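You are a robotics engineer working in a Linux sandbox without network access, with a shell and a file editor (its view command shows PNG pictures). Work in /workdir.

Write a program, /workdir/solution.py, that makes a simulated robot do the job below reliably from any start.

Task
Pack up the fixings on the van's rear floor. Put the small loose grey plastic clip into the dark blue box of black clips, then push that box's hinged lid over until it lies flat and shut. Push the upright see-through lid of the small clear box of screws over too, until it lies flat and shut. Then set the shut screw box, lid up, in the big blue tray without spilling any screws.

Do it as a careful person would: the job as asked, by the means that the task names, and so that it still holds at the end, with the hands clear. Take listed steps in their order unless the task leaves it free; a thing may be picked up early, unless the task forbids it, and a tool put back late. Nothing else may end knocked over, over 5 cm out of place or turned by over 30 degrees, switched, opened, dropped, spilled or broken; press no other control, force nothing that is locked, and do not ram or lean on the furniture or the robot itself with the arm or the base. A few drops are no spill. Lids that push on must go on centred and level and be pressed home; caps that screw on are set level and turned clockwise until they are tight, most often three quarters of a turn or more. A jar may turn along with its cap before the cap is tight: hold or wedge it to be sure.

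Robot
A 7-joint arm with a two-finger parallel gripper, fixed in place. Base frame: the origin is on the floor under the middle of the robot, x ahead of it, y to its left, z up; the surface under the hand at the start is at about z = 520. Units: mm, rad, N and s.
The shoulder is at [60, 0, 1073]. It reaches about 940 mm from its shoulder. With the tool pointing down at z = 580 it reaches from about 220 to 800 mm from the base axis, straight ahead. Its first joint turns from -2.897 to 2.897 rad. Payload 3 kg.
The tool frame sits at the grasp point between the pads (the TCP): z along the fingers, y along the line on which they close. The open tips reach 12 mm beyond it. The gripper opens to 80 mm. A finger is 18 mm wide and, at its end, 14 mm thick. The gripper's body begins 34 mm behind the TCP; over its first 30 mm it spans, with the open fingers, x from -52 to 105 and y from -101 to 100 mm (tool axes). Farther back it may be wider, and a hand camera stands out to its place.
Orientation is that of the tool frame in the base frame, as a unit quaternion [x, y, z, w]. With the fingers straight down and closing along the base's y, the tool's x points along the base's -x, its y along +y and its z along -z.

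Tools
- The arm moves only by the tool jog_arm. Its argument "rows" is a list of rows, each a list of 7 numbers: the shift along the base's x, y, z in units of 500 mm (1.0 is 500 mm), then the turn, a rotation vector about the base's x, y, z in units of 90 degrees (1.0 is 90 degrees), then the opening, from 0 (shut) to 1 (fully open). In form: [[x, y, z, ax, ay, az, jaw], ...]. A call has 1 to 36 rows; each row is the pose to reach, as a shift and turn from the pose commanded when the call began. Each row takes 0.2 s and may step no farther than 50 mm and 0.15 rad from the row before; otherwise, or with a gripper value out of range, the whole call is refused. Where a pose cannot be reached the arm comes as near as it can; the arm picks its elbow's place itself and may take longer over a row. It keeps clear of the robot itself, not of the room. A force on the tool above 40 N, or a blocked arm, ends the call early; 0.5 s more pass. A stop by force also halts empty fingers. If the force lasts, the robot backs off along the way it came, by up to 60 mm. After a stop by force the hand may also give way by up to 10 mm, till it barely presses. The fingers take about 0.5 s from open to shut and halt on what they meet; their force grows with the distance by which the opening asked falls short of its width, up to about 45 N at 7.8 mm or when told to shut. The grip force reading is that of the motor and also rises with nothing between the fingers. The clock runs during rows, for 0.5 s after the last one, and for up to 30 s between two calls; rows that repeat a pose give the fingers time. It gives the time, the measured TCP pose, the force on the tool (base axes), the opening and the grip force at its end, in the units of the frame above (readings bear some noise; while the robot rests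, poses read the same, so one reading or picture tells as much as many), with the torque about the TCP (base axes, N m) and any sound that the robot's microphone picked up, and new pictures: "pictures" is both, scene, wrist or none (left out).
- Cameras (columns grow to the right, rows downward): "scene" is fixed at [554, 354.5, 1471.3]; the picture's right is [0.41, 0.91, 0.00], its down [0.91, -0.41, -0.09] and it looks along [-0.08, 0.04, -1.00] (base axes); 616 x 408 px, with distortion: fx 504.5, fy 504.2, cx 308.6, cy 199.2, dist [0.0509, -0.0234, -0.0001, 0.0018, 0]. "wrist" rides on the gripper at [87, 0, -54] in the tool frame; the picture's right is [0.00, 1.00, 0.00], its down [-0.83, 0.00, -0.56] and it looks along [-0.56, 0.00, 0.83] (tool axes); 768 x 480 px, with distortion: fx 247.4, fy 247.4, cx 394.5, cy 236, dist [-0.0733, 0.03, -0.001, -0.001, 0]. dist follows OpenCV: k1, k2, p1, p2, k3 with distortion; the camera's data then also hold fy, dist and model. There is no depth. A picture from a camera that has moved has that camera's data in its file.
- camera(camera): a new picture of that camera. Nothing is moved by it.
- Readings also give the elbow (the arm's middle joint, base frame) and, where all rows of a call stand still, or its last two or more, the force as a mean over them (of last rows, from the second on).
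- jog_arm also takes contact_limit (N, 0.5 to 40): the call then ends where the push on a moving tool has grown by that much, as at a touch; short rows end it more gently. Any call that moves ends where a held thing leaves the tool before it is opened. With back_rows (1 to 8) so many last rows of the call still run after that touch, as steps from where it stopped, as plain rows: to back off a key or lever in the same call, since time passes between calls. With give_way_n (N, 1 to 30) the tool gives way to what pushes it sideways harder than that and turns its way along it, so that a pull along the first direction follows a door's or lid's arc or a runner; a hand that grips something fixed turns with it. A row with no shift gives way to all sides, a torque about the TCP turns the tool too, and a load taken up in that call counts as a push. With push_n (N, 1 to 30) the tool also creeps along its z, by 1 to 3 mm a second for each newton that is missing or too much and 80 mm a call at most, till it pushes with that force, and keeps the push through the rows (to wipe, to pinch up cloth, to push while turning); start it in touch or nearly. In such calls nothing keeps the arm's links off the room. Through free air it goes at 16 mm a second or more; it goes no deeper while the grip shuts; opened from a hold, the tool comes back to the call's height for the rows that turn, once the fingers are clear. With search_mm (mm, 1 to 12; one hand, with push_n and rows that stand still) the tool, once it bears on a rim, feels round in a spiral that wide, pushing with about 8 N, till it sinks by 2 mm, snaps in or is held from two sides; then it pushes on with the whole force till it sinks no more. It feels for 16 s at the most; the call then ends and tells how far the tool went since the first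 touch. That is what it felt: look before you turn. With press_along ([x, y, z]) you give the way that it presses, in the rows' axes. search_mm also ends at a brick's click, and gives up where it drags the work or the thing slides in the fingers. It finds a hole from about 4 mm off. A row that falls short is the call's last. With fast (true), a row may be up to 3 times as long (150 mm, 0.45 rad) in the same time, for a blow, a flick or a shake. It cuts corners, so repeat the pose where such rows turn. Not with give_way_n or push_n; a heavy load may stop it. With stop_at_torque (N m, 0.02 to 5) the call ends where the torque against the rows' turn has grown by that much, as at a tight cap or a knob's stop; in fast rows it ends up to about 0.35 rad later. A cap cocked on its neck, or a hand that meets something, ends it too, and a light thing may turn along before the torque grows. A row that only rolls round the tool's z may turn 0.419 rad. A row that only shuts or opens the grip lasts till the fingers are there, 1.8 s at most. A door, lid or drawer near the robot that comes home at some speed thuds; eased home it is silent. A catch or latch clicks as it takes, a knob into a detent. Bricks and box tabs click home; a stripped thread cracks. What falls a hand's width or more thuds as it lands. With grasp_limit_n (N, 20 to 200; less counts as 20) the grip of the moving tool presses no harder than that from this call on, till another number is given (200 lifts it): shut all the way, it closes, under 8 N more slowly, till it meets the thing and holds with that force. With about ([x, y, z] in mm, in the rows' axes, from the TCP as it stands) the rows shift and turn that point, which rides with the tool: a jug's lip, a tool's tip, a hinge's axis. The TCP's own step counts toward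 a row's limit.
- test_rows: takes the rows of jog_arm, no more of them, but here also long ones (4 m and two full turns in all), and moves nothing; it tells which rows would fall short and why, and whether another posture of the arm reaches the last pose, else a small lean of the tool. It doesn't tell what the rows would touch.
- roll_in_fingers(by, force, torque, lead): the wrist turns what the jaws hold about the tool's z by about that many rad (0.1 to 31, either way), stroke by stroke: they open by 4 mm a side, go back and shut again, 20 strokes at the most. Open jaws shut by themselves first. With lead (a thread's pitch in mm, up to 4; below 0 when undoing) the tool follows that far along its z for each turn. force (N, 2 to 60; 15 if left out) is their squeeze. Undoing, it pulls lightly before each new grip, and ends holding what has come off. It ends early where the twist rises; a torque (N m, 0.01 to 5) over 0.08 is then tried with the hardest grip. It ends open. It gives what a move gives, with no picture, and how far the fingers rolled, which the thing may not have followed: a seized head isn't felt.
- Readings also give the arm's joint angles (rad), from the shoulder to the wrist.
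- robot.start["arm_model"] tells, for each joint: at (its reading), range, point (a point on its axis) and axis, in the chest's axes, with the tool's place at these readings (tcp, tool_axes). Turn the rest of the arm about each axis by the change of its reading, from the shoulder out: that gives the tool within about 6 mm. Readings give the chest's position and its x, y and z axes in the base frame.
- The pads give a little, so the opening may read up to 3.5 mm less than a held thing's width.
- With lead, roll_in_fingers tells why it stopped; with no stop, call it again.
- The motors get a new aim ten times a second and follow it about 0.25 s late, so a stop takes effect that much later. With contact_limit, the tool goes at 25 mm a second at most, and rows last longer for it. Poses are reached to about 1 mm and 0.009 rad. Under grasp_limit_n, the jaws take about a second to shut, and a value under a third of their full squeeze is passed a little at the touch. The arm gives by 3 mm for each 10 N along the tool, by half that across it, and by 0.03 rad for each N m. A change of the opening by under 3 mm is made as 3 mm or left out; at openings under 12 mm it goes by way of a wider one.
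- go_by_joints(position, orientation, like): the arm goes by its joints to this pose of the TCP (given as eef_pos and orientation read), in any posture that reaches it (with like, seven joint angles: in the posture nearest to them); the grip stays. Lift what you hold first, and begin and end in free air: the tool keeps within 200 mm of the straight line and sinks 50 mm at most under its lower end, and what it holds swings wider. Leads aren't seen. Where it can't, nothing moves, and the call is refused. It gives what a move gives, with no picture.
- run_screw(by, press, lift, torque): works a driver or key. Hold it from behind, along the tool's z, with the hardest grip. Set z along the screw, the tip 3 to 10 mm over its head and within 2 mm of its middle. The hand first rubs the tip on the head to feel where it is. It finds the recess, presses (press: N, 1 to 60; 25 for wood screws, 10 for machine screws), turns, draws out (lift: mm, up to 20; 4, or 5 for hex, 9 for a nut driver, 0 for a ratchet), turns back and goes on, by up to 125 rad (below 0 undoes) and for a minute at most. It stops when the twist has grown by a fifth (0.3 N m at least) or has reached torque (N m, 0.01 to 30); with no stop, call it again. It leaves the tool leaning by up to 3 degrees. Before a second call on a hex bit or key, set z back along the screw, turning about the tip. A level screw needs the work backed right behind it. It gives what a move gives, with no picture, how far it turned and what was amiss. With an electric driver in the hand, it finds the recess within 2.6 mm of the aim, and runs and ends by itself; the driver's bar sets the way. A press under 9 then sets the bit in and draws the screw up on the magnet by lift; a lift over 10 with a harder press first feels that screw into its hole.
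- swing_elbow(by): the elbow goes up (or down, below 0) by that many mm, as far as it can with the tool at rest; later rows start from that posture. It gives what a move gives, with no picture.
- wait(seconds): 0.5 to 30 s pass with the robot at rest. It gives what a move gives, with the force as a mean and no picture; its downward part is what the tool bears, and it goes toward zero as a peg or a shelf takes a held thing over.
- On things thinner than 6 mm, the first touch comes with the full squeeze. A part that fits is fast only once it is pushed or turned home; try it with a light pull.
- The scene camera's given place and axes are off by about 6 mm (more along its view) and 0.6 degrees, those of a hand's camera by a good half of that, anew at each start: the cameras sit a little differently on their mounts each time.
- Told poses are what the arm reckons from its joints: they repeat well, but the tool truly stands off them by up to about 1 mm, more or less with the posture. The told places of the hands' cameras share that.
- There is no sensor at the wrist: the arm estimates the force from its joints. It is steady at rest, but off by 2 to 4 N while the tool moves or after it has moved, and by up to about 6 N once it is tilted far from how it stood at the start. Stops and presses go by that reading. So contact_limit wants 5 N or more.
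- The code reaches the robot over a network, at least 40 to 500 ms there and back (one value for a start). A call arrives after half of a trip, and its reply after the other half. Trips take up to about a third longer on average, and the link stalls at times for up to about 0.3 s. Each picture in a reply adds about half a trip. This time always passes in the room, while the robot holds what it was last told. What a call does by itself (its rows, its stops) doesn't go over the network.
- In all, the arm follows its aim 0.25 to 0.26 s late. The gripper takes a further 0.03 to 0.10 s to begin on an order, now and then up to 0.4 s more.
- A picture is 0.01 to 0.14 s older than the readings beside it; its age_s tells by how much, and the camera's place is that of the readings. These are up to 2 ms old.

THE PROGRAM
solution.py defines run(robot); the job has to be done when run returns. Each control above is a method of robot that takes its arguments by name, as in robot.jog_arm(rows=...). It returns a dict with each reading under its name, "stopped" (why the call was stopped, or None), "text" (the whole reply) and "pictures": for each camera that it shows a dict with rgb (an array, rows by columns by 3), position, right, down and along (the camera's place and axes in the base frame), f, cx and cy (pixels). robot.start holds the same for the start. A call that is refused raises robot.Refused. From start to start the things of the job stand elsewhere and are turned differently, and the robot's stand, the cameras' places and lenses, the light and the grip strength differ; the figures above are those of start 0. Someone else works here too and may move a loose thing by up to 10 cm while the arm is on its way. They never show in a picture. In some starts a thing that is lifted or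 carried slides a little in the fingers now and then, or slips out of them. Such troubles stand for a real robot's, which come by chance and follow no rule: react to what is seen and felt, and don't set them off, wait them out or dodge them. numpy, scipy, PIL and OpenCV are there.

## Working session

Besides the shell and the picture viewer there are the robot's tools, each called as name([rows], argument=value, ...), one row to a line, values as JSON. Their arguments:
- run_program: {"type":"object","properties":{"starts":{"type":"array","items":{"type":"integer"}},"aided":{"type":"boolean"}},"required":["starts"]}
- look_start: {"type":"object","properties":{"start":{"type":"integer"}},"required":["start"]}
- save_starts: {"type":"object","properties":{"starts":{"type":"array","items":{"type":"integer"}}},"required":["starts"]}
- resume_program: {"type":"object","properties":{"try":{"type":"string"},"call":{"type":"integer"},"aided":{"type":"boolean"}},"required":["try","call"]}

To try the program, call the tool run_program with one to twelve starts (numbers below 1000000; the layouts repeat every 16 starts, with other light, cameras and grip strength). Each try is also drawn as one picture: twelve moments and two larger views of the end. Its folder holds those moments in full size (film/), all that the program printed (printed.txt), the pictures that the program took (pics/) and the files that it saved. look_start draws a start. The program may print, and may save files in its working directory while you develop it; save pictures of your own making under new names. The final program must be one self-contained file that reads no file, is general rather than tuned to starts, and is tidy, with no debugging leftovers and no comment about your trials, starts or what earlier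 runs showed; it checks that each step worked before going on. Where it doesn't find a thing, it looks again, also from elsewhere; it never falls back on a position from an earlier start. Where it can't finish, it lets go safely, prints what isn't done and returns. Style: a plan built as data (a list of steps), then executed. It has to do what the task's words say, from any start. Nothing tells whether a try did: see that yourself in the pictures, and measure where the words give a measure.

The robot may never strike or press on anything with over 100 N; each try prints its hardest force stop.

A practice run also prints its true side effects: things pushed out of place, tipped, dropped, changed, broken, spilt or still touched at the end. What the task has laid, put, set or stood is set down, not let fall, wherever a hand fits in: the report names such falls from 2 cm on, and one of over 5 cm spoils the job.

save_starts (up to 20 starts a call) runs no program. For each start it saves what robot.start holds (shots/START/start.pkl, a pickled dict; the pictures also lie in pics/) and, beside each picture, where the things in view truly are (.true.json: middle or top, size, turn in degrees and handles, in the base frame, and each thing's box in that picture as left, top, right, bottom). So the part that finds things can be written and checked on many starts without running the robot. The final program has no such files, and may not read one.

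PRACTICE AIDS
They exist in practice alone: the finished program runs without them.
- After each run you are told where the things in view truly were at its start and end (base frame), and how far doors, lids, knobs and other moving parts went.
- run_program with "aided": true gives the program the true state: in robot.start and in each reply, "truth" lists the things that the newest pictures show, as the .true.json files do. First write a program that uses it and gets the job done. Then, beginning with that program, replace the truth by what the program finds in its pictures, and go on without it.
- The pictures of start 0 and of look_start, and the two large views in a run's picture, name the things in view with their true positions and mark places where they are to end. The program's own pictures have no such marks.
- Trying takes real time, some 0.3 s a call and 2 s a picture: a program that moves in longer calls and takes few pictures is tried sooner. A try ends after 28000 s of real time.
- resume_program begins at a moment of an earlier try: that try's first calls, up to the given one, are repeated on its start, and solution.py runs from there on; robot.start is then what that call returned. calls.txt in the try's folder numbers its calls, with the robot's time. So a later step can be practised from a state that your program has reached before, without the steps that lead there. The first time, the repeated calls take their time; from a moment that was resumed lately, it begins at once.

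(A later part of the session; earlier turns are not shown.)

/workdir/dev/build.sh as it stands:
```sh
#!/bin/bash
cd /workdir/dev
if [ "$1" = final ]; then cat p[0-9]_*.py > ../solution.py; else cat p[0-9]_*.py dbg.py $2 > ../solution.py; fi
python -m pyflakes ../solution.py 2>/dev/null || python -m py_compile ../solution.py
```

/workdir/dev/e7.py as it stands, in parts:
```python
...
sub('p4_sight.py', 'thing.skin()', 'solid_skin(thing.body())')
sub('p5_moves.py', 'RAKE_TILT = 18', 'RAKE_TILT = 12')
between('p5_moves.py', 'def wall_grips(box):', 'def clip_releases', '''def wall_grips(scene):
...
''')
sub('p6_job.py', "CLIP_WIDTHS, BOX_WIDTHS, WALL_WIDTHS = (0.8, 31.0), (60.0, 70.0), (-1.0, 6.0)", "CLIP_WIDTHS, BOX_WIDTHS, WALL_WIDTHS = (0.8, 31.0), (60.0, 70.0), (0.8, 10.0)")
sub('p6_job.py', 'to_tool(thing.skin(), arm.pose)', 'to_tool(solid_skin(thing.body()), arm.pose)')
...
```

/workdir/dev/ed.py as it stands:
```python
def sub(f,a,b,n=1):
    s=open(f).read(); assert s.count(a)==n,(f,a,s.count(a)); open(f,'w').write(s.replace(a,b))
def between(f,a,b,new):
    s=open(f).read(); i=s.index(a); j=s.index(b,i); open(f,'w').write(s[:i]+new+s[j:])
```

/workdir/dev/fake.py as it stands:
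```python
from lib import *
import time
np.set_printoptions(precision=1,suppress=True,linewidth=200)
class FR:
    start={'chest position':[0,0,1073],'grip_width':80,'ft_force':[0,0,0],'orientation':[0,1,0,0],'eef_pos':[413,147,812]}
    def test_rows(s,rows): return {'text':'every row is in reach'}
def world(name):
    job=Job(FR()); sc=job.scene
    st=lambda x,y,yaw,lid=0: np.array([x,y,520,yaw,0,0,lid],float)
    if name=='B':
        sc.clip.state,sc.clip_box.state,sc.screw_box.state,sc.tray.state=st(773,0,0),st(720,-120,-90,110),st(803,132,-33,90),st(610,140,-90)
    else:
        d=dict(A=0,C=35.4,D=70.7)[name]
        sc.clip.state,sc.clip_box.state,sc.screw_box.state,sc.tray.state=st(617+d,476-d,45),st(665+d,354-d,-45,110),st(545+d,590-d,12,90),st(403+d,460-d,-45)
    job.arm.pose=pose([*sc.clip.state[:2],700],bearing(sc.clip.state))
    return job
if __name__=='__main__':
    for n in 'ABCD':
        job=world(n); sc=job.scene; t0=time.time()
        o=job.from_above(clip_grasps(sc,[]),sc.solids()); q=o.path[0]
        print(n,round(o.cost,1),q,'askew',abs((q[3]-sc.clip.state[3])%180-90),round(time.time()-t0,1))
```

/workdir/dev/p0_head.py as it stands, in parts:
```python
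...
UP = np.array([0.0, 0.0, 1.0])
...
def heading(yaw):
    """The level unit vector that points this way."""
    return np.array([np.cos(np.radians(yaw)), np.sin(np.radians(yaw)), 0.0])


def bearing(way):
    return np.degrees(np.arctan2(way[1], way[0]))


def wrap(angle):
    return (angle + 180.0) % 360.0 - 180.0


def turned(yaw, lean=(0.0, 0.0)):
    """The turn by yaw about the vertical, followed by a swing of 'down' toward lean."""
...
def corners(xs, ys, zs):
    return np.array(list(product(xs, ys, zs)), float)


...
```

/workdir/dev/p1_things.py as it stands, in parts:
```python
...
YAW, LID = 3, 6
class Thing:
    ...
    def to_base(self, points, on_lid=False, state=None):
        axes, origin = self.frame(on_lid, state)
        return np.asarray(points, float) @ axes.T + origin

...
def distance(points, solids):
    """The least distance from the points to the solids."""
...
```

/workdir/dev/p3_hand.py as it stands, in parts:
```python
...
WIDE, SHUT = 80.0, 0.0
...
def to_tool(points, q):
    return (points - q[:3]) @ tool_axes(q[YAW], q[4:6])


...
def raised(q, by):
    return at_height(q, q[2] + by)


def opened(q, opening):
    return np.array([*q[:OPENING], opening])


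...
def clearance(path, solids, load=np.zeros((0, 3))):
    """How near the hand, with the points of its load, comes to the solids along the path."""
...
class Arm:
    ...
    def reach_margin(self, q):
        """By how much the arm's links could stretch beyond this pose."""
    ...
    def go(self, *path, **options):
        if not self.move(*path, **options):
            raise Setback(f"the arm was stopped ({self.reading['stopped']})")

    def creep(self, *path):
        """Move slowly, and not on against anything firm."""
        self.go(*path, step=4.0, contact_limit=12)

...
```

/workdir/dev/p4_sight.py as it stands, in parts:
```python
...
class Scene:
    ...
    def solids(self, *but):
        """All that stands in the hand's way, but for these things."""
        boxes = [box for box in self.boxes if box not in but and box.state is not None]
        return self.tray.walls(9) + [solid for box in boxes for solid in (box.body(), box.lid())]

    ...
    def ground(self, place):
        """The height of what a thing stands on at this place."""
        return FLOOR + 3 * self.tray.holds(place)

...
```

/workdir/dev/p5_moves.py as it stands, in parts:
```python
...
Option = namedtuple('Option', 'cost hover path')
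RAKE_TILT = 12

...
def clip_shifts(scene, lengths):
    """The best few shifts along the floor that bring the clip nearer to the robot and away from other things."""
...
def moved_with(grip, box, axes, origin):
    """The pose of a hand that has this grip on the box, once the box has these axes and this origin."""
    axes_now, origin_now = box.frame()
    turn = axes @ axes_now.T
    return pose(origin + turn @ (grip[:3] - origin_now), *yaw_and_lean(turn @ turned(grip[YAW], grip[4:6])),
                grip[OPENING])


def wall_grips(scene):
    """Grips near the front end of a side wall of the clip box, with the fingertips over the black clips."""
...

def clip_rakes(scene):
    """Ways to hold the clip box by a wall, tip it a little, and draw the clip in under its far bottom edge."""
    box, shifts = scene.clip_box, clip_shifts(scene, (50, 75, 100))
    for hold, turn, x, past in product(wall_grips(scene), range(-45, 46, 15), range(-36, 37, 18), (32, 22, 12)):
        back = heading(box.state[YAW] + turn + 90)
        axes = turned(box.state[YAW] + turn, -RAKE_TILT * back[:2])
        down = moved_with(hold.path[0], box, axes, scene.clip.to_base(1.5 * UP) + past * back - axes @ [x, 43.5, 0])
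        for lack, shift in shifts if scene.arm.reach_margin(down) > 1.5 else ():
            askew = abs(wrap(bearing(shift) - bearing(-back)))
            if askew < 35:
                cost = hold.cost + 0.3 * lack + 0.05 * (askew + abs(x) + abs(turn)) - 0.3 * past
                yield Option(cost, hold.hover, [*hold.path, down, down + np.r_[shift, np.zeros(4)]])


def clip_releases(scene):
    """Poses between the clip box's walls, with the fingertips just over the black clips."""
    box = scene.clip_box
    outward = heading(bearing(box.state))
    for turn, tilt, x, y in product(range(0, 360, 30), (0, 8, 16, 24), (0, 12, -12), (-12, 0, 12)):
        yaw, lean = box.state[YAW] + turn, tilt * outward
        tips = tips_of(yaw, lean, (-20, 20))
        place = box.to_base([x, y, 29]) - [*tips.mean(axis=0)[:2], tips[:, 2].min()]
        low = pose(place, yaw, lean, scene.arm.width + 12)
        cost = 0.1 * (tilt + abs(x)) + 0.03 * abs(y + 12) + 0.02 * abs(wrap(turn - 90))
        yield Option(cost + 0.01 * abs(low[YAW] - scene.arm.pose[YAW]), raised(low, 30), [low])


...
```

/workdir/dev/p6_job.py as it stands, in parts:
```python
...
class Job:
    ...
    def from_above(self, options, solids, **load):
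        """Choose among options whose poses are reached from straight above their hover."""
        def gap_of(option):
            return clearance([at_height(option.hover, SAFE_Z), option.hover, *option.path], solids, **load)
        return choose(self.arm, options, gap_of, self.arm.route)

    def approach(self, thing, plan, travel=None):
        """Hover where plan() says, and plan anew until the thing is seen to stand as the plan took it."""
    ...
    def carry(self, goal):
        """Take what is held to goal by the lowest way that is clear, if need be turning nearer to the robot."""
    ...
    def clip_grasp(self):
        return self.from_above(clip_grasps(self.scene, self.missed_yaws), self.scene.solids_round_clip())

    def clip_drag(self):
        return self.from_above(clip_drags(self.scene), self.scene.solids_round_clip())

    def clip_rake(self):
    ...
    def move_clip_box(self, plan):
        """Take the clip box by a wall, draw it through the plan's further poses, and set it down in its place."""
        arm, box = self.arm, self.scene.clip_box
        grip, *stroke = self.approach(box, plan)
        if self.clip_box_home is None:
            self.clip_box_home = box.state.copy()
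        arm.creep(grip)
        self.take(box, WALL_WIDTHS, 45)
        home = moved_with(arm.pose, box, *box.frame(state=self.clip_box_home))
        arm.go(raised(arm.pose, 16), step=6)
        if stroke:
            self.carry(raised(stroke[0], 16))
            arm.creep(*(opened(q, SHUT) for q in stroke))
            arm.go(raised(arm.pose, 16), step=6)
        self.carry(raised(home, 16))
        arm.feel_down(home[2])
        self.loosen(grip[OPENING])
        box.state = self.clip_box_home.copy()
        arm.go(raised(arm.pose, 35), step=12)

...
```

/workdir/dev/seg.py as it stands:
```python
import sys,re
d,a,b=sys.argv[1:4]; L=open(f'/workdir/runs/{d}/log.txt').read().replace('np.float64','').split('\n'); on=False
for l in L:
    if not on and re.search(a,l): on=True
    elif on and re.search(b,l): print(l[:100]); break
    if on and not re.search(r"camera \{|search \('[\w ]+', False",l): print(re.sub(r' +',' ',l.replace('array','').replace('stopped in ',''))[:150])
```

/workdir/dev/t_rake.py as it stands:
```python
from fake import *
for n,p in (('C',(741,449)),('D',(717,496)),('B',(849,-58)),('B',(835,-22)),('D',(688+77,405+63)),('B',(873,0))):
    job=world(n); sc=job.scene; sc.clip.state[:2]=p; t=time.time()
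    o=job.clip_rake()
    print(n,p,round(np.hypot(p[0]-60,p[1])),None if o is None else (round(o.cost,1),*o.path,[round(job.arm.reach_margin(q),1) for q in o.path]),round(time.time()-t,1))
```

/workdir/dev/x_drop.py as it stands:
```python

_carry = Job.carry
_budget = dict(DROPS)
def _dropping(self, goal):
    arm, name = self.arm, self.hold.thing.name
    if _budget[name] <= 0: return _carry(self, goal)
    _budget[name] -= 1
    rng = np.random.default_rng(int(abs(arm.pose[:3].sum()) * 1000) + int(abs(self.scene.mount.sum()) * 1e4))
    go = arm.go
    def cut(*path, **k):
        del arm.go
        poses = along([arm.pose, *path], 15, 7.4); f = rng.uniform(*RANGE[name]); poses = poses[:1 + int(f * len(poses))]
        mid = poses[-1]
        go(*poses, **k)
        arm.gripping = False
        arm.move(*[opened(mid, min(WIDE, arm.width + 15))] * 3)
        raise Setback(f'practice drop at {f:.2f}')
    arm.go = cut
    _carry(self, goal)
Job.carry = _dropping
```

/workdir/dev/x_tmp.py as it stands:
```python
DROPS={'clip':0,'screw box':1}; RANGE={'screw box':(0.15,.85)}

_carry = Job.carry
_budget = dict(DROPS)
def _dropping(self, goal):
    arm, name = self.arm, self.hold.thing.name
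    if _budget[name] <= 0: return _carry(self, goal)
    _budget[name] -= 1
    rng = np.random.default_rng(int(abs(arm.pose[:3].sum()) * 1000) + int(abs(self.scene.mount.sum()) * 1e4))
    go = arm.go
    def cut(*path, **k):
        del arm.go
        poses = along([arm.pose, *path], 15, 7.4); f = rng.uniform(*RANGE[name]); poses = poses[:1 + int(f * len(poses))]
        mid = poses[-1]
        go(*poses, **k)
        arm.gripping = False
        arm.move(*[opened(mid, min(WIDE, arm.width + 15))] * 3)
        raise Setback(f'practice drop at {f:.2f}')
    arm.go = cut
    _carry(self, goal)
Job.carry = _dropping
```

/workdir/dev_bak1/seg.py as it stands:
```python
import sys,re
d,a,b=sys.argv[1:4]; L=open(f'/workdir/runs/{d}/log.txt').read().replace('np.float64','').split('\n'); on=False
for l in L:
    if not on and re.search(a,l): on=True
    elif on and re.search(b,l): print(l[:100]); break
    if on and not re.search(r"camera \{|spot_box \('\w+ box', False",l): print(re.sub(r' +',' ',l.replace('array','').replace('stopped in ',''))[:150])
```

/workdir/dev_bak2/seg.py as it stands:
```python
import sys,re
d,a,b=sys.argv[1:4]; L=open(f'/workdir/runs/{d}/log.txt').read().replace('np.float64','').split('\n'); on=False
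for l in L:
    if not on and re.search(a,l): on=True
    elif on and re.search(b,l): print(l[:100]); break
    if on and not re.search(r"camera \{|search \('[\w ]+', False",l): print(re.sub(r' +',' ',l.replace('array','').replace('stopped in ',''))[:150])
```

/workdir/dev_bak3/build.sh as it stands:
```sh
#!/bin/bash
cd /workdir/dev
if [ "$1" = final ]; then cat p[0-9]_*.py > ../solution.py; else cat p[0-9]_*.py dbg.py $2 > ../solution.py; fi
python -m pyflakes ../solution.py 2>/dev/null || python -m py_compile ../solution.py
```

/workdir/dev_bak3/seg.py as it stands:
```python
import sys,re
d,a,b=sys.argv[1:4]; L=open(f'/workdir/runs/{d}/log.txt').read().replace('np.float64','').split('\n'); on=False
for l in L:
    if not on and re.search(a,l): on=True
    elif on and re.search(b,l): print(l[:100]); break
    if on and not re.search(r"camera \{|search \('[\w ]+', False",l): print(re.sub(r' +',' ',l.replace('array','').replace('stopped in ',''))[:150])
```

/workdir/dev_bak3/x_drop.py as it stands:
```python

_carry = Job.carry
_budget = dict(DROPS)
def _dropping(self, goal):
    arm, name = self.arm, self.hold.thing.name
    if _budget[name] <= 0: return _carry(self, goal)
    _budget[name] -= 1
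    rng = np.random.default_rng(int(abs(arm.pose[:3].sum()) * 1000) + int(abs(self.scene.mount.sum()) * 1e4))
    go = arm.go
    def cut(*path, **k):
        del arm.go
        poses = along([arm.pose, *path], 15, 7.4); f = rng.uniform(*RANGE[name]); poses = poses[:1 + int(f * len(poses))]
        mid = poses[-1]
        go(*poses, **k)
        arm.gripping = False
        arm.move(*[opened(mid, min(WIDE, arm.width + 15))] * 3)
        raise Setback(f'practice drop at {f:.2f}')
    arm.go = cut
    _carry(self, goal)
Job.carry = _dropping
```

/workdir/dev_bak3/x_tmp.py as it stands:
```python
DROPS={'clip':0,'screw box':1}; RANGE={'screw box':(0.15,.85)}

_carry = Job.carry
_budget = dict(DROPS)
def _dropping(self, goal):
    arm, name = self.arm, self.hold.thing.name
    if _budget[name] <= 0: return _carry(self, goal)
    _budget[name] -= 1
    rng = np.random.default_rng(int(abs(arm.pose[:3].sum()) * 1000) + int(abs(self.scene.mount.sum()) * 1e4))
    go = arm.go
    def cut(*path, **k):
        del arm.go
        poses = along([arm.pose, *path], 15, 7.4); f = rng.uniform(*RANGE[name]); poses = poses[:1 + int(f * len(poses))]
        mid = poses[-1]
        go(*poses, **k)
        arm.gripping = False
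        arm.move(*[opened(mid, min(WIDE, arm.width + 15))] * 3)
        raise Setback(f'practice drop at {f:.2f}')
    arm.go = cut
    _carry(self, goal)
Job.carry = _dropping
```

```bash
cd /workdir/dev; python seg.py 026_start4 'Done: find' 'zzz' | grep -v search;  python seg.py 022_start17 'Done: find' 'Setback' | grep -v search
```

```text
## Done: find the tray and the boxes
 12 t50 jog6 [701.8 428.3 700.5] F [2.4 1. 0.9] w 79.9 
 spot_clip (True, ([716.4, 496.6, 520. , 45. , 0. , 0. , 0. ])) (0.8s)
 choose clip_grasps None (1.9s)
 choose clip_drags None (1.4s)
 choose clip_rakes ((14.6), ([685.5, 300.7, 561. , 45.5, 19.6, 20. , 16. ]), (6.7), (3.2)) (0.5s)
 15 t58 jog8 [685.7 300.5 597.1] F [ 1.2 1.1 -2.7] w 15.9 
 spot ('clip box', np.True_, ([737.6, 284.5, 520. , 315.5, 0. , 0. , 109.7])) (0.1s)
 17 t61 jog10 {'contact': 12} [685.4 301. 560.1] F [ 1.8 1.6 -1.6] w 15.9 
 18 t62 jog4 {'grasp_l': 45} [685.4 300.9 560.1] F [ 1.7 1.4 -1.6] w 3.0 
 19 t64 jog3 [685.1 300.5 576.5] F [ 0.6 1.5 -1.7] w 3.0 
 TRUTH clip box ([736.0, 282.0, 559.0], -45.0, 0)
 21 t68 jog15 [671.9 480. 592. ] F [ 2.2 1. -1.6] w 3.0 
 TRUTH clip box ([724.0, 472.0, 571.0], -29.0, 12)
 22 t73 jog22 {'contact': 12} [660.1 414.5 575.7] F [1. 1.6 2.1] w 3.0 
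 TRUTH curtain clip ([706.0, 432.0, 523.0], -47.0, 1)
 TRUTH clip box ([712.0, 407.0, 555.0], -30.0, 10)
 23 t74 jog2 {'contact': 12} [658.8 406.4 575.8] F [0.5 0.6 0.9] w 3.0 
 TRUTH curtain clip ([704.0, 424.0, 524.0], -47.0, 5)
 TRUTH clip box ([711.0, 399.0, 555.0], -30.0, 10)
 24 t75 jog3 [658.6 405.7 590.4] F [ 0.3 0. -1.4] w 3.0 
 TRUTH curtain clip ([704.0, 424.0, 523.0], -47.0, 0)
 TRUTH clip box ([710.0, 398.0, 570.0], -30.0, 10)
 26 t78 jog11 [685.4 300.8 576. ] F [ 2. 1.9 -3.4] w 3.0 
 TRUTH clip box ([737.0, 283.0, 559.0], -44.0, 2)
 27 t83 jog22 {'contact': 5} [686.6 301.5 560.8] F [ 0.9 0.7 -1.7] w 3.0 row 20: TOUCH 
 TRUTH clip box ([738.0, 284.0, 544.0], -44.0, 2)
 28 t84 jog4 [685.5 301.3 560.7] F [ 1.8 0.7 -1.7] w 15.9 
 TRUTH clip box ([738.0, 284.0, 543.0], -44.0, 0)
 29 t86 jog3 [685.1 301. 595.4] F [ 1.7 0.8 -2.4] w 15.9 
 31 t88 jog8 [735.9 282.4 700.6] F [1.7 1.6 0.5] w 79.9 
 33 t91 jog4 [762.5 324.1 694.4] F [ 1.6 -0.5 0.3] w 79.9 
 36 t94 jog7 [677.4 478.6 700.4] F [2. 1.2 0. ] w 79.9 
 spot_clip (True, ([704.4, 424.6, 520. , 42. , 0. , 0. , 0. ])) (0.8s)
 choose clip_grasps None (1.9s)
 choose clip_drags ((6.7), ([684.8, 369.8, 538.2, -15. , 6.8, -1.8, 80. ]), (7.7), (11.2)) (2.0s)
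 choose clip_drags ((6.7), ([684.8, 369.8, 538.2, -15. , 6.8, -1.8, 80. ]), (7.7), (11.2)) (1.9s)
 40 t104 jog13 [685.1 369.7 577.9] F [ 0.3 0.7 -0.9] w 79.9 
 spot_clip (True, ([703.5, 423.6, 520. , 42. , 0. , 0. , 0. ])) (0.7s)
 spot ('clip', True, ([703.5, 423.6, 520. , 42. , 0. , 0. , 0. ])) (0.8s)
 42 t108 jog8 {'contact': 12} [684.1 368.7 549.5] F [0.8 0.3 0.2] w 79.9 
 43 t112 jog18 {'contact': 5} [684.8 368.6 535.6] F [ 1. 1.9 -0.4] w 79.9 row 18: TOUCH 
 44 t116 jog14 {'contact': 12} [646.1 337.9 535. ] F [2.8 2.5 5.5] w 79.9 
 TRUTH curtain clip ([666.0, 394.0, 524.0], -47.0, 6)
 45 t117 jog2 [644.3 337. 562.6] F [0.7 1.6 0.3] w 79.9 
 TRUTH curtain clip ([664.0, 392.0, 523.0], -47.0, 0)
 47 t120 jog8 [724.4 405.4 699.5] F [ 1.3 -1.1 0.7] w 79.9 
 spot_clip (True, ([664.5, 392.6, 520. , 42. , 0. , 0. , 0. ])) (0.8s)
 choose clip_grasps ((10.0), ([641.6, 412.4, 533.5, 42. , 5.9, 5.4, 80. ]), (7.9), (25.0)) (3.9s)
 choose clip_grasps ((10.0), ([641.6, 412.4, 533.5, 42. , 5.9, 5.4, 80. ]), (7.9), (25.0)) (3.8s)
 51 t132 jog13 [642. 412.4 574.1] F [ 2. 1.7 -1. ] w 79.9 
 spot_clip (True, ([665.5, 393.6, 520. , 39. , 0. , 0. , 0. ])) (0.7s)
 spot ('clip', True, ([665.5, 393.6, 520. , 39. , 0. , 0. , 0. ])) (0.8s)
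 53 t136 jog10 {'contact': 12} [642.4 413.3 539.6] F [ 0. 0.7 -0.2] w 79.9 
 54 t139 jog13 {'contact': 5} [642.6 413.3 533.4] F [2. 0.4 0.3] w 79.9 row 11: TOUCH 
 55 t141 jog4 {'grasp_l': 20} [642.6 413.1 533.5] F [1.9 0.3 0.3] w 12.7 
 TRUTH curtain clip ([645.0, 415.0, 523.0], -48.0, 1)
 56 t142 jog2 [642.2 413.5 545.1] F [ 1.8 -0.8 0.2] w 12.7 
 TRUTH curtain clip ([645.0, 415.0, 535.0], -48.0, 1)
 choose clip_releases ((0.0), ([731.2, 276.9, 561.3, 45.9, 0. , 0. , 24.7]), (11.3), (12.1)) (0.0s)
 59 t146 jog16 [731.5 276.4 591.2] F [ 1.1 1.5 -0.1] w 12.7 
 TRUTH curtain clip ([733.0, 277.0, 581.0], -45.0, 7)
 spot ('clip box', np.True_, ([739.6, 285.5, 520. , 315.9, 0. , 0. , 109.7])) (0.1s)
 61 t149 jog8 {'contact': 12} [731.3 277.5 561.3] F [1.7 1.8 0.2] w 12.7 
 TRUTH curtain clip ([733.0, 279.0, 551.0], -44.0, 7)
 62 t151 jog4 [731.3 277.5 561.4] F [ 2. 1.2 -0.2] w 24.6 
 TRUTH curtain clip ([731.0, 273.0, 531.0], 167.0, 90)
 63 t152 jog3 [731.1 277.7 601.7] F [1.1 0.8 0.1] w 24.6 
 64 t154 jog6 [762.7 324. 694.4] F [1.4 0.5 0.1] w 79.7 
 sign_of_clip 1.21 (0.0s)
## Done: put the clip into the clip box

## Done: find the tray and the boxes
 12 t18 jog6 [800.9 6.2 700. ] F [-1. 0.3 -1.1] w 80.0 
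 spot_clip (True, ([774.7, -0.2, 520. , 0. , 0. , 0. , 0. ])) (0.6s)
 choose clip_grasps ((-0.7), ([774.7, -0.2, 532.3, -90. , -0. , -0. , 48. ]), (9.7), (7.8)) (0.4s)
 choose clip_grasps ((-0.7), ([774.7, -0.2, 532.3, -90. , -0. , -0. , 48. ]), (9.7), (7.8)) (0.4s)
 16 t24 jog18 [774.6 -0.2 572.9] F [-0.5 -0.9 -0.2] w 47.1 
 spot_clip (True, ([774.7, -1.2, 520. , -9. , 0. , 0. , 0. ])) (0.5s)
 spot ('clip', True, ([774.7, -1.2, 520. , -9. , 0. , 0. , 0. ])) (0.5s)
 18 t27 jog10 {'contact': 12} [774.9 -1.5 538.9] F [-1.7 -0.6 -0.9] w 47.1 
 19 t30 jog13 {'contact': 5} [774.9 -1.2 532.9] F [-1.8 -0.6 0.5] w 47.1 row 9: TOUCH 
 20 t30 jog1 [775.2 -1.2 534.2] F [-1.9 -0.5 -1.1] w 47.1 
 21 t33 jog4 {'grasp_l': 20} [775.1 -1.2 534. ] F [-1.8 -0.6 -1.1] w 24.8 
 22 t34 jog2 [774.3 -0.9 545.7] F [-1.2 -1. -2.1] w 24.8 
 TRUTH curtain clip ([774.0, 0.0, 535.0], -90.0, 0)
 choose clip_releases ((0.9), ([ 710.5, -120.4, 561.3, -0.3, 0. , -0. , 36.8]), (7.7), (68.2)) (0.1s)
 25 t35 jog4 [774.2 -0.8 591. ] F [-0.2 -0.1 -1.4] w 24.8 
 TRUTH curtain clip ([774.0, 0.0, 580.0], -90.0, 0)
 26 t36 jog3 [774.3 -0.7 591.1] F [-0.2 -0.1 -1.2] w 39.8 
 TRUTH curtain clip ([774.0, 0.0, 523.0], -90.0, 0)
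## Setback at "put the clip into the clip box": practice drop at 0.13
```

```bash
cd /workdir/dev; grep -n "TRUTH curtain\|Setback" ../runs/022_start17/log.txt | head -30 | cut -c1-120; grep -n -B3 -A6 "849.0, -58" ../runs/022_start17/log.txt | cut -c1-120
```

```text
1:      TRUTH curtain clip ([773.0, 0.0, 523.0], -90.0, 0)
41:      TRUTH curtain clip ([774.0, 0.0, 535.0], -90.0, 0)
44:      TRUTH curtain clip ([774.0, 0.0, 580.0], -90.0, 0)
46:      TRUTH curtain clip ([774.0, 0.0, 523.0], -90.0, 0)
47:## Setback at "put the clip into the clip box": practice drop at 0.13
66:      TRUTH curtain clip ([830.0, -43.0, 523.0], -87.0, 0)
68:      TRUTH curtain clip ([835.0, -47.0, 523.0], -86.0, 0)
72:      TRUTH curtain clip ([849.0, -58.0, 523.0], -84.0, 0)
79:## Setback at "put the clip into the clip box": the hand cannot get at the clip
95:## Setback at "put the clip into the clip box": the hand cannot get at the clip
111:## Setback at "put the clip into the clip box": the hand cannot get at the clip
127:## Setback at "put the clip into the clip box": the hand cannot get at the clip
143:## Setback at "put the clip into the clip box": the hand cannot get at the clip
159:## Setback at "put the clip into the clip box": the hand cannot get at the clip
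175:## Setback at "put the clip into the clip box": the hand cannot get at the clip
191:## Setback at "put the clip into the clip box": the hand cannot get at the clip
207:## Setback at "put the clip into the clip box": the hand cannot get at the clip
223:## Setback at "put the clip into the clip box": the hand cannot get at the clip
239:## Setback at "put the clip into the clip box": the hand cannot get at the clip
255:## Setback at "put the clip into the clip box": the hand cannot get at the clip
271:## Setback at "put the clip into the clip box": the hand cannot get at the clip
69-    speck [(array([711.4,  47.7, 523. ]), np.float64(88.558049349475)), (array([711.4,  73.2, 523. ]), np.float64(92.
70-    spot_clip (False, array([775.2,  -0.1, 520. ,   0. ,   0. ,   0. ,   0. ])) (0.6s)
71-    spot ('clip', False, array([775.2,  -0.1, 520. ,   0. ,   0. ,   0. ,   0. ])) (0.6s)
72:      TRUTH curtain clip ([849.0, -58.0, 523.0], -84.0, 0)
73-  40 t56 jog6  [774.3 -37.8 700.7] F [-0.8  0.2  0.2] w 79.6  
74-  41 camera {'camera': 'wrist'}
75-    search ('clip box', True, array([ 721.7, -120.3,  520. ,  269.5,    0. ,    0. ,  110. ])) (0.0s)
76-    search ('tray', True, array([608.4, 140.3, 520. ,  89.8,   0. ,   0. ,   0. ])) (0.0s)
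77-    spot_clip (True, array([850.2, -58.1, 520. ,   3. ,   0. ,   0. ,   0. ])) (0.6s)
78-    choose clip_grasps None (1.6s)
```

```bash
cd /workdir/dev; (echo "DROPS={'clip':0,'screw box':0,'clip box':1}; RANGE={'clip box':(0.8,.99)}; PLAN[2:]=[]"; cat x_drop.py) > x_tmp.py; ./build.sh dbg x_tmp.py
```

```text
(no output)
```

resume_program(try="022_start17", call=41, aided=true)

```text
start 17: the program ran to its end; ended at 240 s after 120 calls; force stops 0; side effects: trim clip tipped; trim clip tipped; trim clip tipped; picture: runs/027_start17/film.png
truly, at the start (base frame, mm): curtain clip middle [773.0, 0.0, 523.0], turned -90.0 degrees; clip box middle [720.0, -120.0, 543.0], turned -90.0 degrees; clip box lid middle [784.0, -120.0, 612.0], turned to 110.0 degrees (shut 0.0, open 110.0); screw box lid middle [822.0, 161.0, 585.0], turned to 90.0 degrees (shut 0.0, open 150.0); screw box middle [803.0, 132.0, 535.0], turned -33.0 degrees; bonded parts tray top [610.0, 140.0, 523.0], turned -90.0 degrees
truly, at the end (base frame, mm): curtain clip middle [706.0, -119.0, 528.0], turned -28.0 degrees; clip box middle [721.0, -121.0, 543.0], turned -90.0 degrees; clip box lid middle [785.0, -121.0, 612.0], turned to 110.0 degrees (shut 0.0, open 110.0); screw box lid middle [822.0, 161.0, 585.0], turned to 90.0 degrees (shut 0.0, open 150.0); screw box middle [803.0, 132.0, 535.0], turned -33.0 degrees; bonded parts tray top [610.0, 140.0, 523.0], turned -90.0 degrees; trim clip middle [748.0, -119.0, 530.0], turned -6.0 degrees; trim clip middle [754.0, -119.0, 534.0], turned -87.0 degrees; trim clip middle [754.0, -142.0, 534.0], turned -105.0 degrees; trim clip middle [753.0, -95.0, 530.0], turned -99.0 degrees; trim clip middle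 [753.0, -84.0, 534.0], turned -98.0 degrees; trim clip middle [729.0, -124.0, 530.0], turned 61.0 degrees; trim clip middle [729.0, -112.0, 534.0], turned -105.0 degrees; trim clip middle [700.0, -117.0, 534.0], turned -101.0 degrees; trim clip middle [697.0, -94.0, 534.0], turned -99.0 degrees; screw middle [823.0, 96.0, 545.0], turned -35.0 degrees
truly, parts that move: clip box lid turns from 0 (shut) to 110 (open) degrees: 110 at the start, 105.4 to 110 on the way, 110 at the end; screw box lid turns from 0 (shut) to 150 (open) degrees: 90 at the start, 90 to 90 on the way, 90 at the end
Setback at "put the clip into the clip box": practice drop at 0.82
```

```bash
cd /workdir/dev; python seg.py 027_start17 'Done: find' 'zzz' | grep -v "search ('[ts]" | grep -v "TRUTH.*lid" | cut -c1-125
```

```text
## Done: find the tray and the boxes
 12 t78 jog6 [800.9 6.2 699.5] F [-1. -1.2 -0.9] w 79.6 
 search ('clip box', True, ([ 721.3, -120. , 520. , 270. , 0. , 0. , 109.6])) (0.4s)
 spot_clip (True, ([850.6, -58.3, 520. , 3. , 0. , 0. , 0. ])) (0.7s)
 choose clip_grasps None (2.0s)
 choose clip_drags None (1.3s)
 choose clip_rakes ((-3.9), ([696.3, -71.5, 561. , 0. , 28. , 0. , 16. ]), (10.4), (17.2)) (0.3s)
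 15 t85 jog8 [696.5 -71.8 596.8] F [-0.2 -1.2 -0.1] w 32.7 
 16 t85 jog1 [696.9 -71.6 596.4] F [-1.3 -1.8 -0.6] w 15.6 
 spot ('clip box', np.True_, ([ 721.3, -120. , 520. , 270. , 0. , 0. , 109.6])) (0.1s)
 18 t88 jog9 {'contact': 12} [696.7 -71.4 560.6] F [ 2.1 -0.7 2. ] w 15.6 
 19 t90 jog4 {'grasp_l': 45} [696.6 -71.4 560.7] F [ 1.8 -0.8 1.9] w 3.0 
 20 t91 jog3 [695.9 -71.3 575.9] F [ 1.3 -0.4 -1.9] w 3.0 
 TRUTH clip box ([719.0, -119.0, 558.0], -90.0, 0)
 22 t94 jog11 [810.8 -15.9 592.5] F [-0.9 -0.6 -1.2] w 3.0 
 TRUTH clip box ([831.0, -64.0, 571.0], -90.0, 11)
 23 t95 jog3 [812. -16.2 591.8] F [-0.6 -0.5 -0.2] w 17.9 
 TRUTH curtain clip ([848.0, -63.0, 523.0], -105.0, 0)
 TRUTH clip box ([842.0, -56.0, 549.0], -91.0, 7)
## Setback at "put the clip into the clip box": practice drop at 0.82
 24 t96 jog1 [812. -16.2 591.8] F [-0.6 -0.5 -0.2] w 17.9 
 25 t97 jog4 [812. -16.2 591.8] F [-0.6 -0.6 -0.2] w 32.0 
 26 t99 jog7 [811.1 -16.7 694.5] F [ 1.5 -0.6 -1.6] w 32.0 
 28 t101 jog5 [831.3 -64.9 700.3] F [-2.2 0. -0.6] w 80.0 
 31 t104 jog12 [831.6 -67.1 700. ] F [-0.9 0.3 0. ] w 80.0 
 34 t110 jog21 [832.8 -62.1 700.5] F [-2.7 -1.7 -0.8] w 80.0 
 36 test would fall short: row 6, 7 (row 6: joint 2, 7 at its end (1 is at the shoulder); short by 3.0 mm and 1.361 rad; anot
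 38 t114 jog12 [749.9 -65.1 760.4] F [ 0.8 0.2 -1. ] w 80.0 
 search ('clip box', True, ([847.3, -55.2, 520. , 272.4, 0. , 0. , 126.5])) (0.4s)
 choose wall_grips (0.7, ([818.3, -7.9, 561. , 2.4, 14. , 0.6, 16. ]), (31.0), (11.6)) (0.0s)
 41 t116 jog7 [818.3 -8. 595.6] F [ 1.1 -0.5 -0.8] w 16.1 
 spot ('clip box', np.False_, ([847.3, -55.2, 520. , 272.4, 0. , 0. , 126.5])) (0.1s)
 44 t118 jog6 [835.3 -55.2 699.6] F [-1. -0.2 -0.4] w 80.0 
 47 t122 jog12 [838.6 -57.4 700.6] F [-1.9 -0.1 -0.5] w 80.0 
 50 t128 jog21 [837.9 -51.6 699.6] F [-0.4 -0.4 -0.3] w 80.0 
 52 test would fall short: row 6, 7 (row 6: joint 2, 7 at its end (1 is at the shoulder); short by 1.0 mm and 1.344 rad; anot
 54 t131 jog12 [763.7 -58.4 760.1] F [-1.5 -1.2 -1.1] w 80.0 
 search ('clip box', True, ([847.1, -55.2, 520. , 272. , 0. , 0. , 128.4])) (0.4s)
 56 t134 jog7 [818.9 -7.9 595.9] F [ 0.6 -0.3 1.3] w 15.6 
 57 t136 jog9 {'contact': 12} [818.5 -8.6 561.4] F [-0.1 -1.1 2.4] w 15.6 
 58 t138 jog4 {'grasp_l': 45} [819.1 -8.3 562.4] F [-0.3 -1.1 4. ] w 3.0 
 TRUTH clip box ([847.0, -56.0, 548.0], -88.0, 5)
 59 t139 jog3 [818. -7.3 576.5] F [-0.5 -0.4 -2.3] w 3.0 
 TRUTH clip box ([846.0, -55.0, 561.0], -88.0, 4)
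 61 t142 jog12 [695.1 -72.6 578.6] F [ 0.4 -0.4 -0.8] w 3.0 
 TRUTH clip box ([721.0, -121.0, 564.0], -89.0, 4)
 62 t147 jog22 {'contact': 5} [695.2 -72.8 562. ] F [-1.1 -0.3 1. ] w 3.0 row 21: TOUCH 
 TRUTH clip box ([722.0, -121.0, 547.0], -89.0, 5)
 63 t149 jog4 [695.1 -72.9 561.9] F [-0.9 -0.6 -0.2] w 16.1 
 TRUTH clip box ([722.0, -121.0, 543.0], -90.0, 0)
 64 t150 jog3 [694.9 -72.8 596.4] F [ 0.5 -1.2 -1.6] w 16.1 
 66 t152 jog6 [ 718.1 -119.9 700.5] F [-1.2 -1.1 -1.3] w 79.8 
 search ('clip box', True, ([ 725.1, -121.8, 520. , 270.2, 0. , 0. , 108.4])) (0.3s)
 68 t154 jog4 [ 792.1 -121.9 694.6] F [-0.9 0.3 -1.1] w 79.8 
 search ('clip box', True, ([ 723.9, -121.7, 520. , 270.2, 0. , 0. , 109.7])) (0.0s)
 71 t156 jog4 [836.3 -54.2 700.4] F [-1.3 -1.3 -0.4] w 79.8 
 TRUTH curtain clip ([853.0, -61.0, 523.0], -103.0, 0)
 spot_clip (True, ([853.6, -62.4, 520. , 348. , 0. , 0. , 0. ])) (0.6s)
 choose clip_grasps None (1.6s)
 choose clip_drags None (1.3s)
 choose clip_rakes ((-2.2), ([698.7, -73.3, 561. , 0.2, 28. , 0.1, 16. ]), (13.2), (14.7)) (0.3s)
 74 t162 jog8 [698.2 -74. 596.1] F [ 0.7 -0.1 0.8] w 15.9 
 spot ('clip box', np.True_, ([ 723.9, -121.7, 520. , 270.2, 0. , 0. , 109.7])) (0.1s)
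 76 t165 jog9 {'contact': 12} [698.8 -73.2 561.3] F [ 0.2 -0.7 -0.3] w 15.9 
 77 t166 jog4 {'grasp_l': 45} [699.2 -73.2 560.8] F [0. 0. 0.7] w 3.0 
 78 t167 jog3 [698.8 -73.6 576.9] F [ 1. -0.5 -1.6] w 3.0 
 TRUTH clip box ([721.0, -122.0, 559.0], -90.0, 0)
 80 t170 jog12 [826.7 -13.8 591.8] F [-0.8 -1.6 -0.9] w 3.0 
 TRUTH clip box ([846.0, -62.0, 569.0], -89.0, 12)
 81 t176 jog22 {'contact': 12} [760.6 10.5 576. ] F [ 1.9 -0.4 -0.5] w 3.0 
 TRUTH curtain clip ([788.0, -42.0, 523.0], -99.0, 0)
 TRUTH clip box ([779.0, -38.0, 554.0], -90.0, 12)
 82 t176 jog1 {'contact': 12} [756.7 11.5 575.8] F [ 2. -1. 0.] w 3.0 
 TRUTH curtain clip ([783.0, -41.0, 523.0], -99.0, 0)
 TRUTH clip box ([775.0, -37.0, 554.0], -90.0, 12)
 83 t178 jog3 [757. 11.9 591.4] F [ 0.5 -0.9 -2. ] w 3.0 
 TRUTH clip box ([775.0, -36.0, 570.0], -90.0, 12)
 85 t180 jog10 [699.4 -73.2 576.4] F [ 1. -0.8 -0.2] w 3.0 
 TRUTH clip box ([721.0, -121.0, 559.0], -90.0, 0)
 86 t185 jog22 {'contact': 5} [699.4 -73.1 560. ] F [ 0.6 -1. 1.1] w 3.0 row 20: TOUCH 
 TRUTH clip box ([721.0, -121.0, 543.0], -90.0, 0)
 87 t186 jog4 [699.4 -73.1 560. ] F [ 0.6 -1.1 1. ] w 16.1 
 88 t188 jog3 [698.9 -72.9 594.6] F [ 0.2 -1.7 -1.7] w 16.1 
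 90 t190 jog8 [ 721.4 -121.7 700.4] F [ 0.1 0.2 -1.2] w 80.0 
 search ('clip box', True, ([ 724.1, -121.7, 520. , 270. , 0. , 0. , 108.6])) (0.4s)
 92 t192 jog4 [ 791.2 -122.1 695.2] F [-1.5 -1.3 -0.7] w 80.0 
 search ('clip box', True, ([ 723.2, -121.7, 520. , 270. , 0. , 0. , 109.8])) (0.0s)
 95 t194 jog4 [837.8 -58.1 699.3] F [-2. -1.4 -0.1] w 80.0 
 spot_clip (True, ([784.6, -41.4, 520. , 348. , 0. , 0. , 0. ])) (0.7s)
 choose clip_grasps ((7.5), ([760.7, -39.1, 533.5, 84. , -0.8, -8. , 80. ]), (7.1), (17.4)) (2.6s)
 choose clip_grasps ((7.5), ([760.7, -39.1, 533.5, 84. , -0.8, -8. , 80. ]), (7.1), (17.4)) (2.6s)
 99 t204 jog17 [761.2 -39.9 574.4] F [-0.6 -0.1 0.5] w 80.0 
 speck [(([776.2, -39.8, 523. ]), (65.60058226619013))]
 spot_clip (True, ([776.2, -39.8, 520. , 65.6, 0. , 0. , 0. ])) (0.6s)
 spot ('clip', True, ([776.2, -39.8, 520. , 65.6, 0. , 0. , 0. ])) (0.7s)
 choose clip_grasps ((4.3), ([766.3, -43.5, 534.4, 77.6, -3.4, -15.6, 49.1]), (7.8), (4.9)) (1.8s)
 102 t209 jog10 [766.2 -43.1 574.6] F [-1.2 -1.6 -1. ] w 49.0 
 speck [(([779.5, -41. , 523. ]), (13.683295669645572))]
 spot_clip (True, ([779.5, -41. , 520. , 13.7, 0. , 0. , 0. ])) (0.6s)
 spot ('clip', True, ([779.5, -41. , 520. , 13.7, 0. , 0. , 0. ])) (0.6s)
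 choose clip_grasps ((6.6), ([763.4, -41.6, 534.8, 85.7, -1.5, -19.9, 75.1]), (6.4), (10.2)) (2.7s)
 105 t215 jog10 [763.3 -42. 575. ] F [-0.9 -2.7 -0.2] w 75.4 
 speck [(([780.2, -41.2, 523. ]), (2.2080615996419906))]
 spot_clip (True, ([780.2, -41.2, 520. , 2.2, 0. , 0. , 0. ])) (0.6s)
 spot ('clip', True, ([780.2, -41.2, 520. , 2.2, 0. , 0. , 0. ])) (0.7s)
 107 t219 jog10 {'contact': 12} [764.2 -41.4 541.6] F [-2. -2.6 0.3] w 75.4 
 108 t221 jog13 {'contact': 5} [764.7 -41.4 535.3] F [-1.7 -2.2 2.1] w 75.2 row 10: TOUCH 
 109 t225 jog4 {'grasp_l': 20} [764.7 -41.4 535.2] F [-1.3 -2.2 1.2] w 24.8 
 TRUTH curtain clip ([764.0, -40.0, 523.0], -94.0, 0)
 110 t226 jog2 [763.5 -41.8 546.8] F [-2.5 -2.2 -0.9] w 24.8 
 TRUTH curtain clip ([763.0, -41.0, 534.0], -94.0, 0)
 choose clip_releases ((0.9), ([ 711.2, -121.7, 561.3, 0. , 0. , -0. , 36.8]), (7.7), (67.5)) (0.1s)
 113 t231 jog22 [709.3 -93.3 626.4] F [-0.4 1.3 0.2] w 24.6 
 TRUTH curtain clip ([713.0, -93.0, 615.0], -180.0, 20)
 114 t232 jog5 [ 711.7 -120.9 591.8] F [-0.2 -0.9 0.2] w 24.6 
 TRUTH curtain clip ([716.0, -121.0, 580.0], -180.0, 20)
 spot ('clip box', np.True_, ([ 723.2, -121.7, 520. , 270. , 0. , 0. , 109.8])) (0.1s)
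 116 t235 jog8 {'contact': 12} [ 711.4 -121.5 561.5] F [-0.8 0. 0.8] w 24.6 
 TRUTH curtain clip ([715.0, -121.0, 550.0], -180.0, 20)
 117 t236 jog4 [ 711.3 -121.5 561.5] F [-1.3 -0.2 0.4] w 36.8 
 TRUTH curtain clip ([706.0, -119.0, 528.0], -28.0, 166)
 118 t238 jog3 [ 710.6 -122. 600.4] F [ 0.7 -0.2 0.8] w 36.8 
 119 t239 jog6 [ 790.2 -121.7 695.6] F [-1.5 0. 0. ] w 79.8 
 search ('clip box', True, ([ 723. , -121.4, 520. , 270. , 0. , 0. , 109.7])) (0.0s)
 sign_of_clip 1.62 (0.0s)
## Done: put the clip into the clip box
```

```bash
cd /workdir/dev; cat > e8.py <<'EOF'
from ed import *
between('p5_moves.py', 'def clip_rakes(scene):', 'def clip_releases', '''def clip_rakes(scene):
    """Ways to hold the clip box by a wall over the clip, tip it, and draw the clip in under its far bottom edge."""
    box, shifts = scene.clip_box, clip_shifts(scene, (50, 75, 100))
    for hold, turn, x, past in product(wall_grips(scene), range(-45, 46, 15), range(-36, 37, 18), (32, 22, 12)):
        grip, yaw = hold.path[0], box.state[YAW] + turn
        back, edge = heading(yaw + 90), [x, 43.5, 0]
        over, down = (moved_with(grip, box, axes, scene.clip.to_base(height * UP) + past * back - axes @ edge)
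                      for axes, height in ((turned(yaw), RAKE_LIFT), (turned(yaw, -RAKE_TILT * back[:2]), 1.5)))
        for lack, shift in shifts if scene.arm.reach_margin(down) > 1.5 else ():
            askew, draw = abs(wrap(bearing(shift) - bearing(-back))), np.r_[shift, np.zeros(4)]
            if askew < 35:
                cost = hold.cost + 0.3 * lack + 0.05 * (askew + abs(x) + abs(turn)) - 0.3 * past
                yield Option(cost, hold.hover, [grip, over, down, down + draw, over + draw])


''')
sub('p5_moves.py', 'RAKE_TILT = 12', 'RAKE_LIFT, RAKE_TILT = 12.0, 12.0')
sub('p6_job.py', '''
        def gap_of(option):
            grip, down, end = option.path
            return clearance([raised(down, 16), down, end], scene.solids(box), to_tool(points, grip))
''', '''
        def gap_of(option):
            grip, *stroke = option.path
            return clearance(stroke, scene.solids(box), to_tool(points, grip))
''')
sub('p6_job.py', '''        arm.go(raised(arm.pose, 16), step=6)
        if stroke:
            self.carry(raised(stroke[0], 16))
            arm.creep(*(opened(q, SHUT) for q in stroke))
            arm.go(raised(arm.pose, 16), step=6)
        self.carry(raised(home, 16))
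''', '''        arm.go(raised(arm.pose, RAKE_LIFT), step=6)
        if stroke:
            self.carry(stroke[0])
            arm.creep(*(opened(q, SHUT) for q in stroke[1:]))
        self.carry(raised(home, RAKE_LIFT))
''')
EOF
python e8.py; python t_rake.py | cut -c1-100
cat > t_map.py <<'EOF'
from fake import *
import sys
from multiprocessing import Pool
def one(a):
    n,dx,dy=a
    job=world(n); sc=job.scene; cb=sc.clip_box
    if np.hypot(dx,dy)>104: return ' ',0
    p=sc.clip.state[:3]+dx*heading(cb.state[3])+dy*heading(cb.state[3]+90)
    rng=np.random.default_rng(abs(dx*1000+dy)); sc.clip.state[:3]=p; sc.clip.state[3]+=rng.uniform(-10,10)
    pts=sc.clip.to_base(corners((-12,0,12),(-6,6),(3,)))
    if distance(pts,sc.solids())<0.5: return '#',0
    sc.clip.state[2]=sc.ground(p); t=time.time()
    o=job.clip_grasp()
    if o: return '.' if o.cost<5 else 'o' if o.cost<9 else 'O',time.time()-t
    if job.clip_drag(): return 'd',time.time()-t
    o=job.clip_rake()
    return 'X' if o is None else 'r',time.time()-t
if __name__=='__main__':
    xs=range(-98,101,14); ys=range(100,-1,-12)
    with Pool(2) as P:
        R={n:np.array(P.map(one,[(n,x,y) for y in ys for x in xs],1)).reshape(len(ys),-1,2) for n in 'ABD'}
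    for i,y in enumerate(ys): print(f'{y:5d}','   '.join(' '.join(R[n][i,:,0]) for n in R))
    print(max(R[n][...,1].astype(float).max() for n in R))
EOF
OMP_NUM_THREADS=1 OPENBLAS_NUM_THREADS=1 timeout 570 python t_map.py
```

```text
C (741, 449) 816 (np.float64(2.8), array([648.4, 335.2, 561. ,  45. ,  19.8,  19.8,  16. ]), array([
D (717, 496) 823 (np.float64(14.7), array([683.7, 299.9, 561. ,  45. ,  19.8,  19.8,  16. ]), array(
B (849, -58) 791 (np.float64(-4.2), array([695. , -71.5, 561. ,   0. ,  28. ,   0. ,  16. ]), array(
B (835, -22) 775 (np.float64(-5.8), array([693. , -71.5, 561. ,   0. ,  14. ,   0. ,  16. ]), array(
D (765, 468) 846 (np.float64(23.4), array([683.7, 299.9, 561. ,  45. ,  19.8,  19.8,  16. ]), array(
B (873, 0) 813 (np.float64(-1.4), array([ 695. , -168.5,  561. ,    0. ,   28. ,    0. ,   16. ]), a
  100           r r r r r                       r r r r r                       r r r r r          
   88         r r r r r r r                   d d r d r r r                   r r r r r r r        
   76     r r r r r r r r r r r           d d d d d d d r r r r           X r r r r r r r r r r    
   64     # d d d d d r r r r r           # d d O O d d d r r r           # r r r r r r r r r r    
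   52   # X d d d d d d d r r r r       # d d O o O d d d d r r r       # X d d d d r r r r r r r  
   40   # d d d O d d d d d d r r       # d O . . o o O d d d r r       # d d d d d d d d r r r r  
   28 # # d d . o . O d d d d r r r   # # . . . o o . . . d d r r r   # # d d O O O d d d d d r r r
   16 # d o . . o o o o d d d r r r   # . . . . . . . . . d d r r X   # d d . . o o O d d d d r r r
    4 # o . . . . . . . . o d # # #   # . . . . . . . . . o d # # #   # o o . . . . . O d d d # # #
9.65507459640503
```

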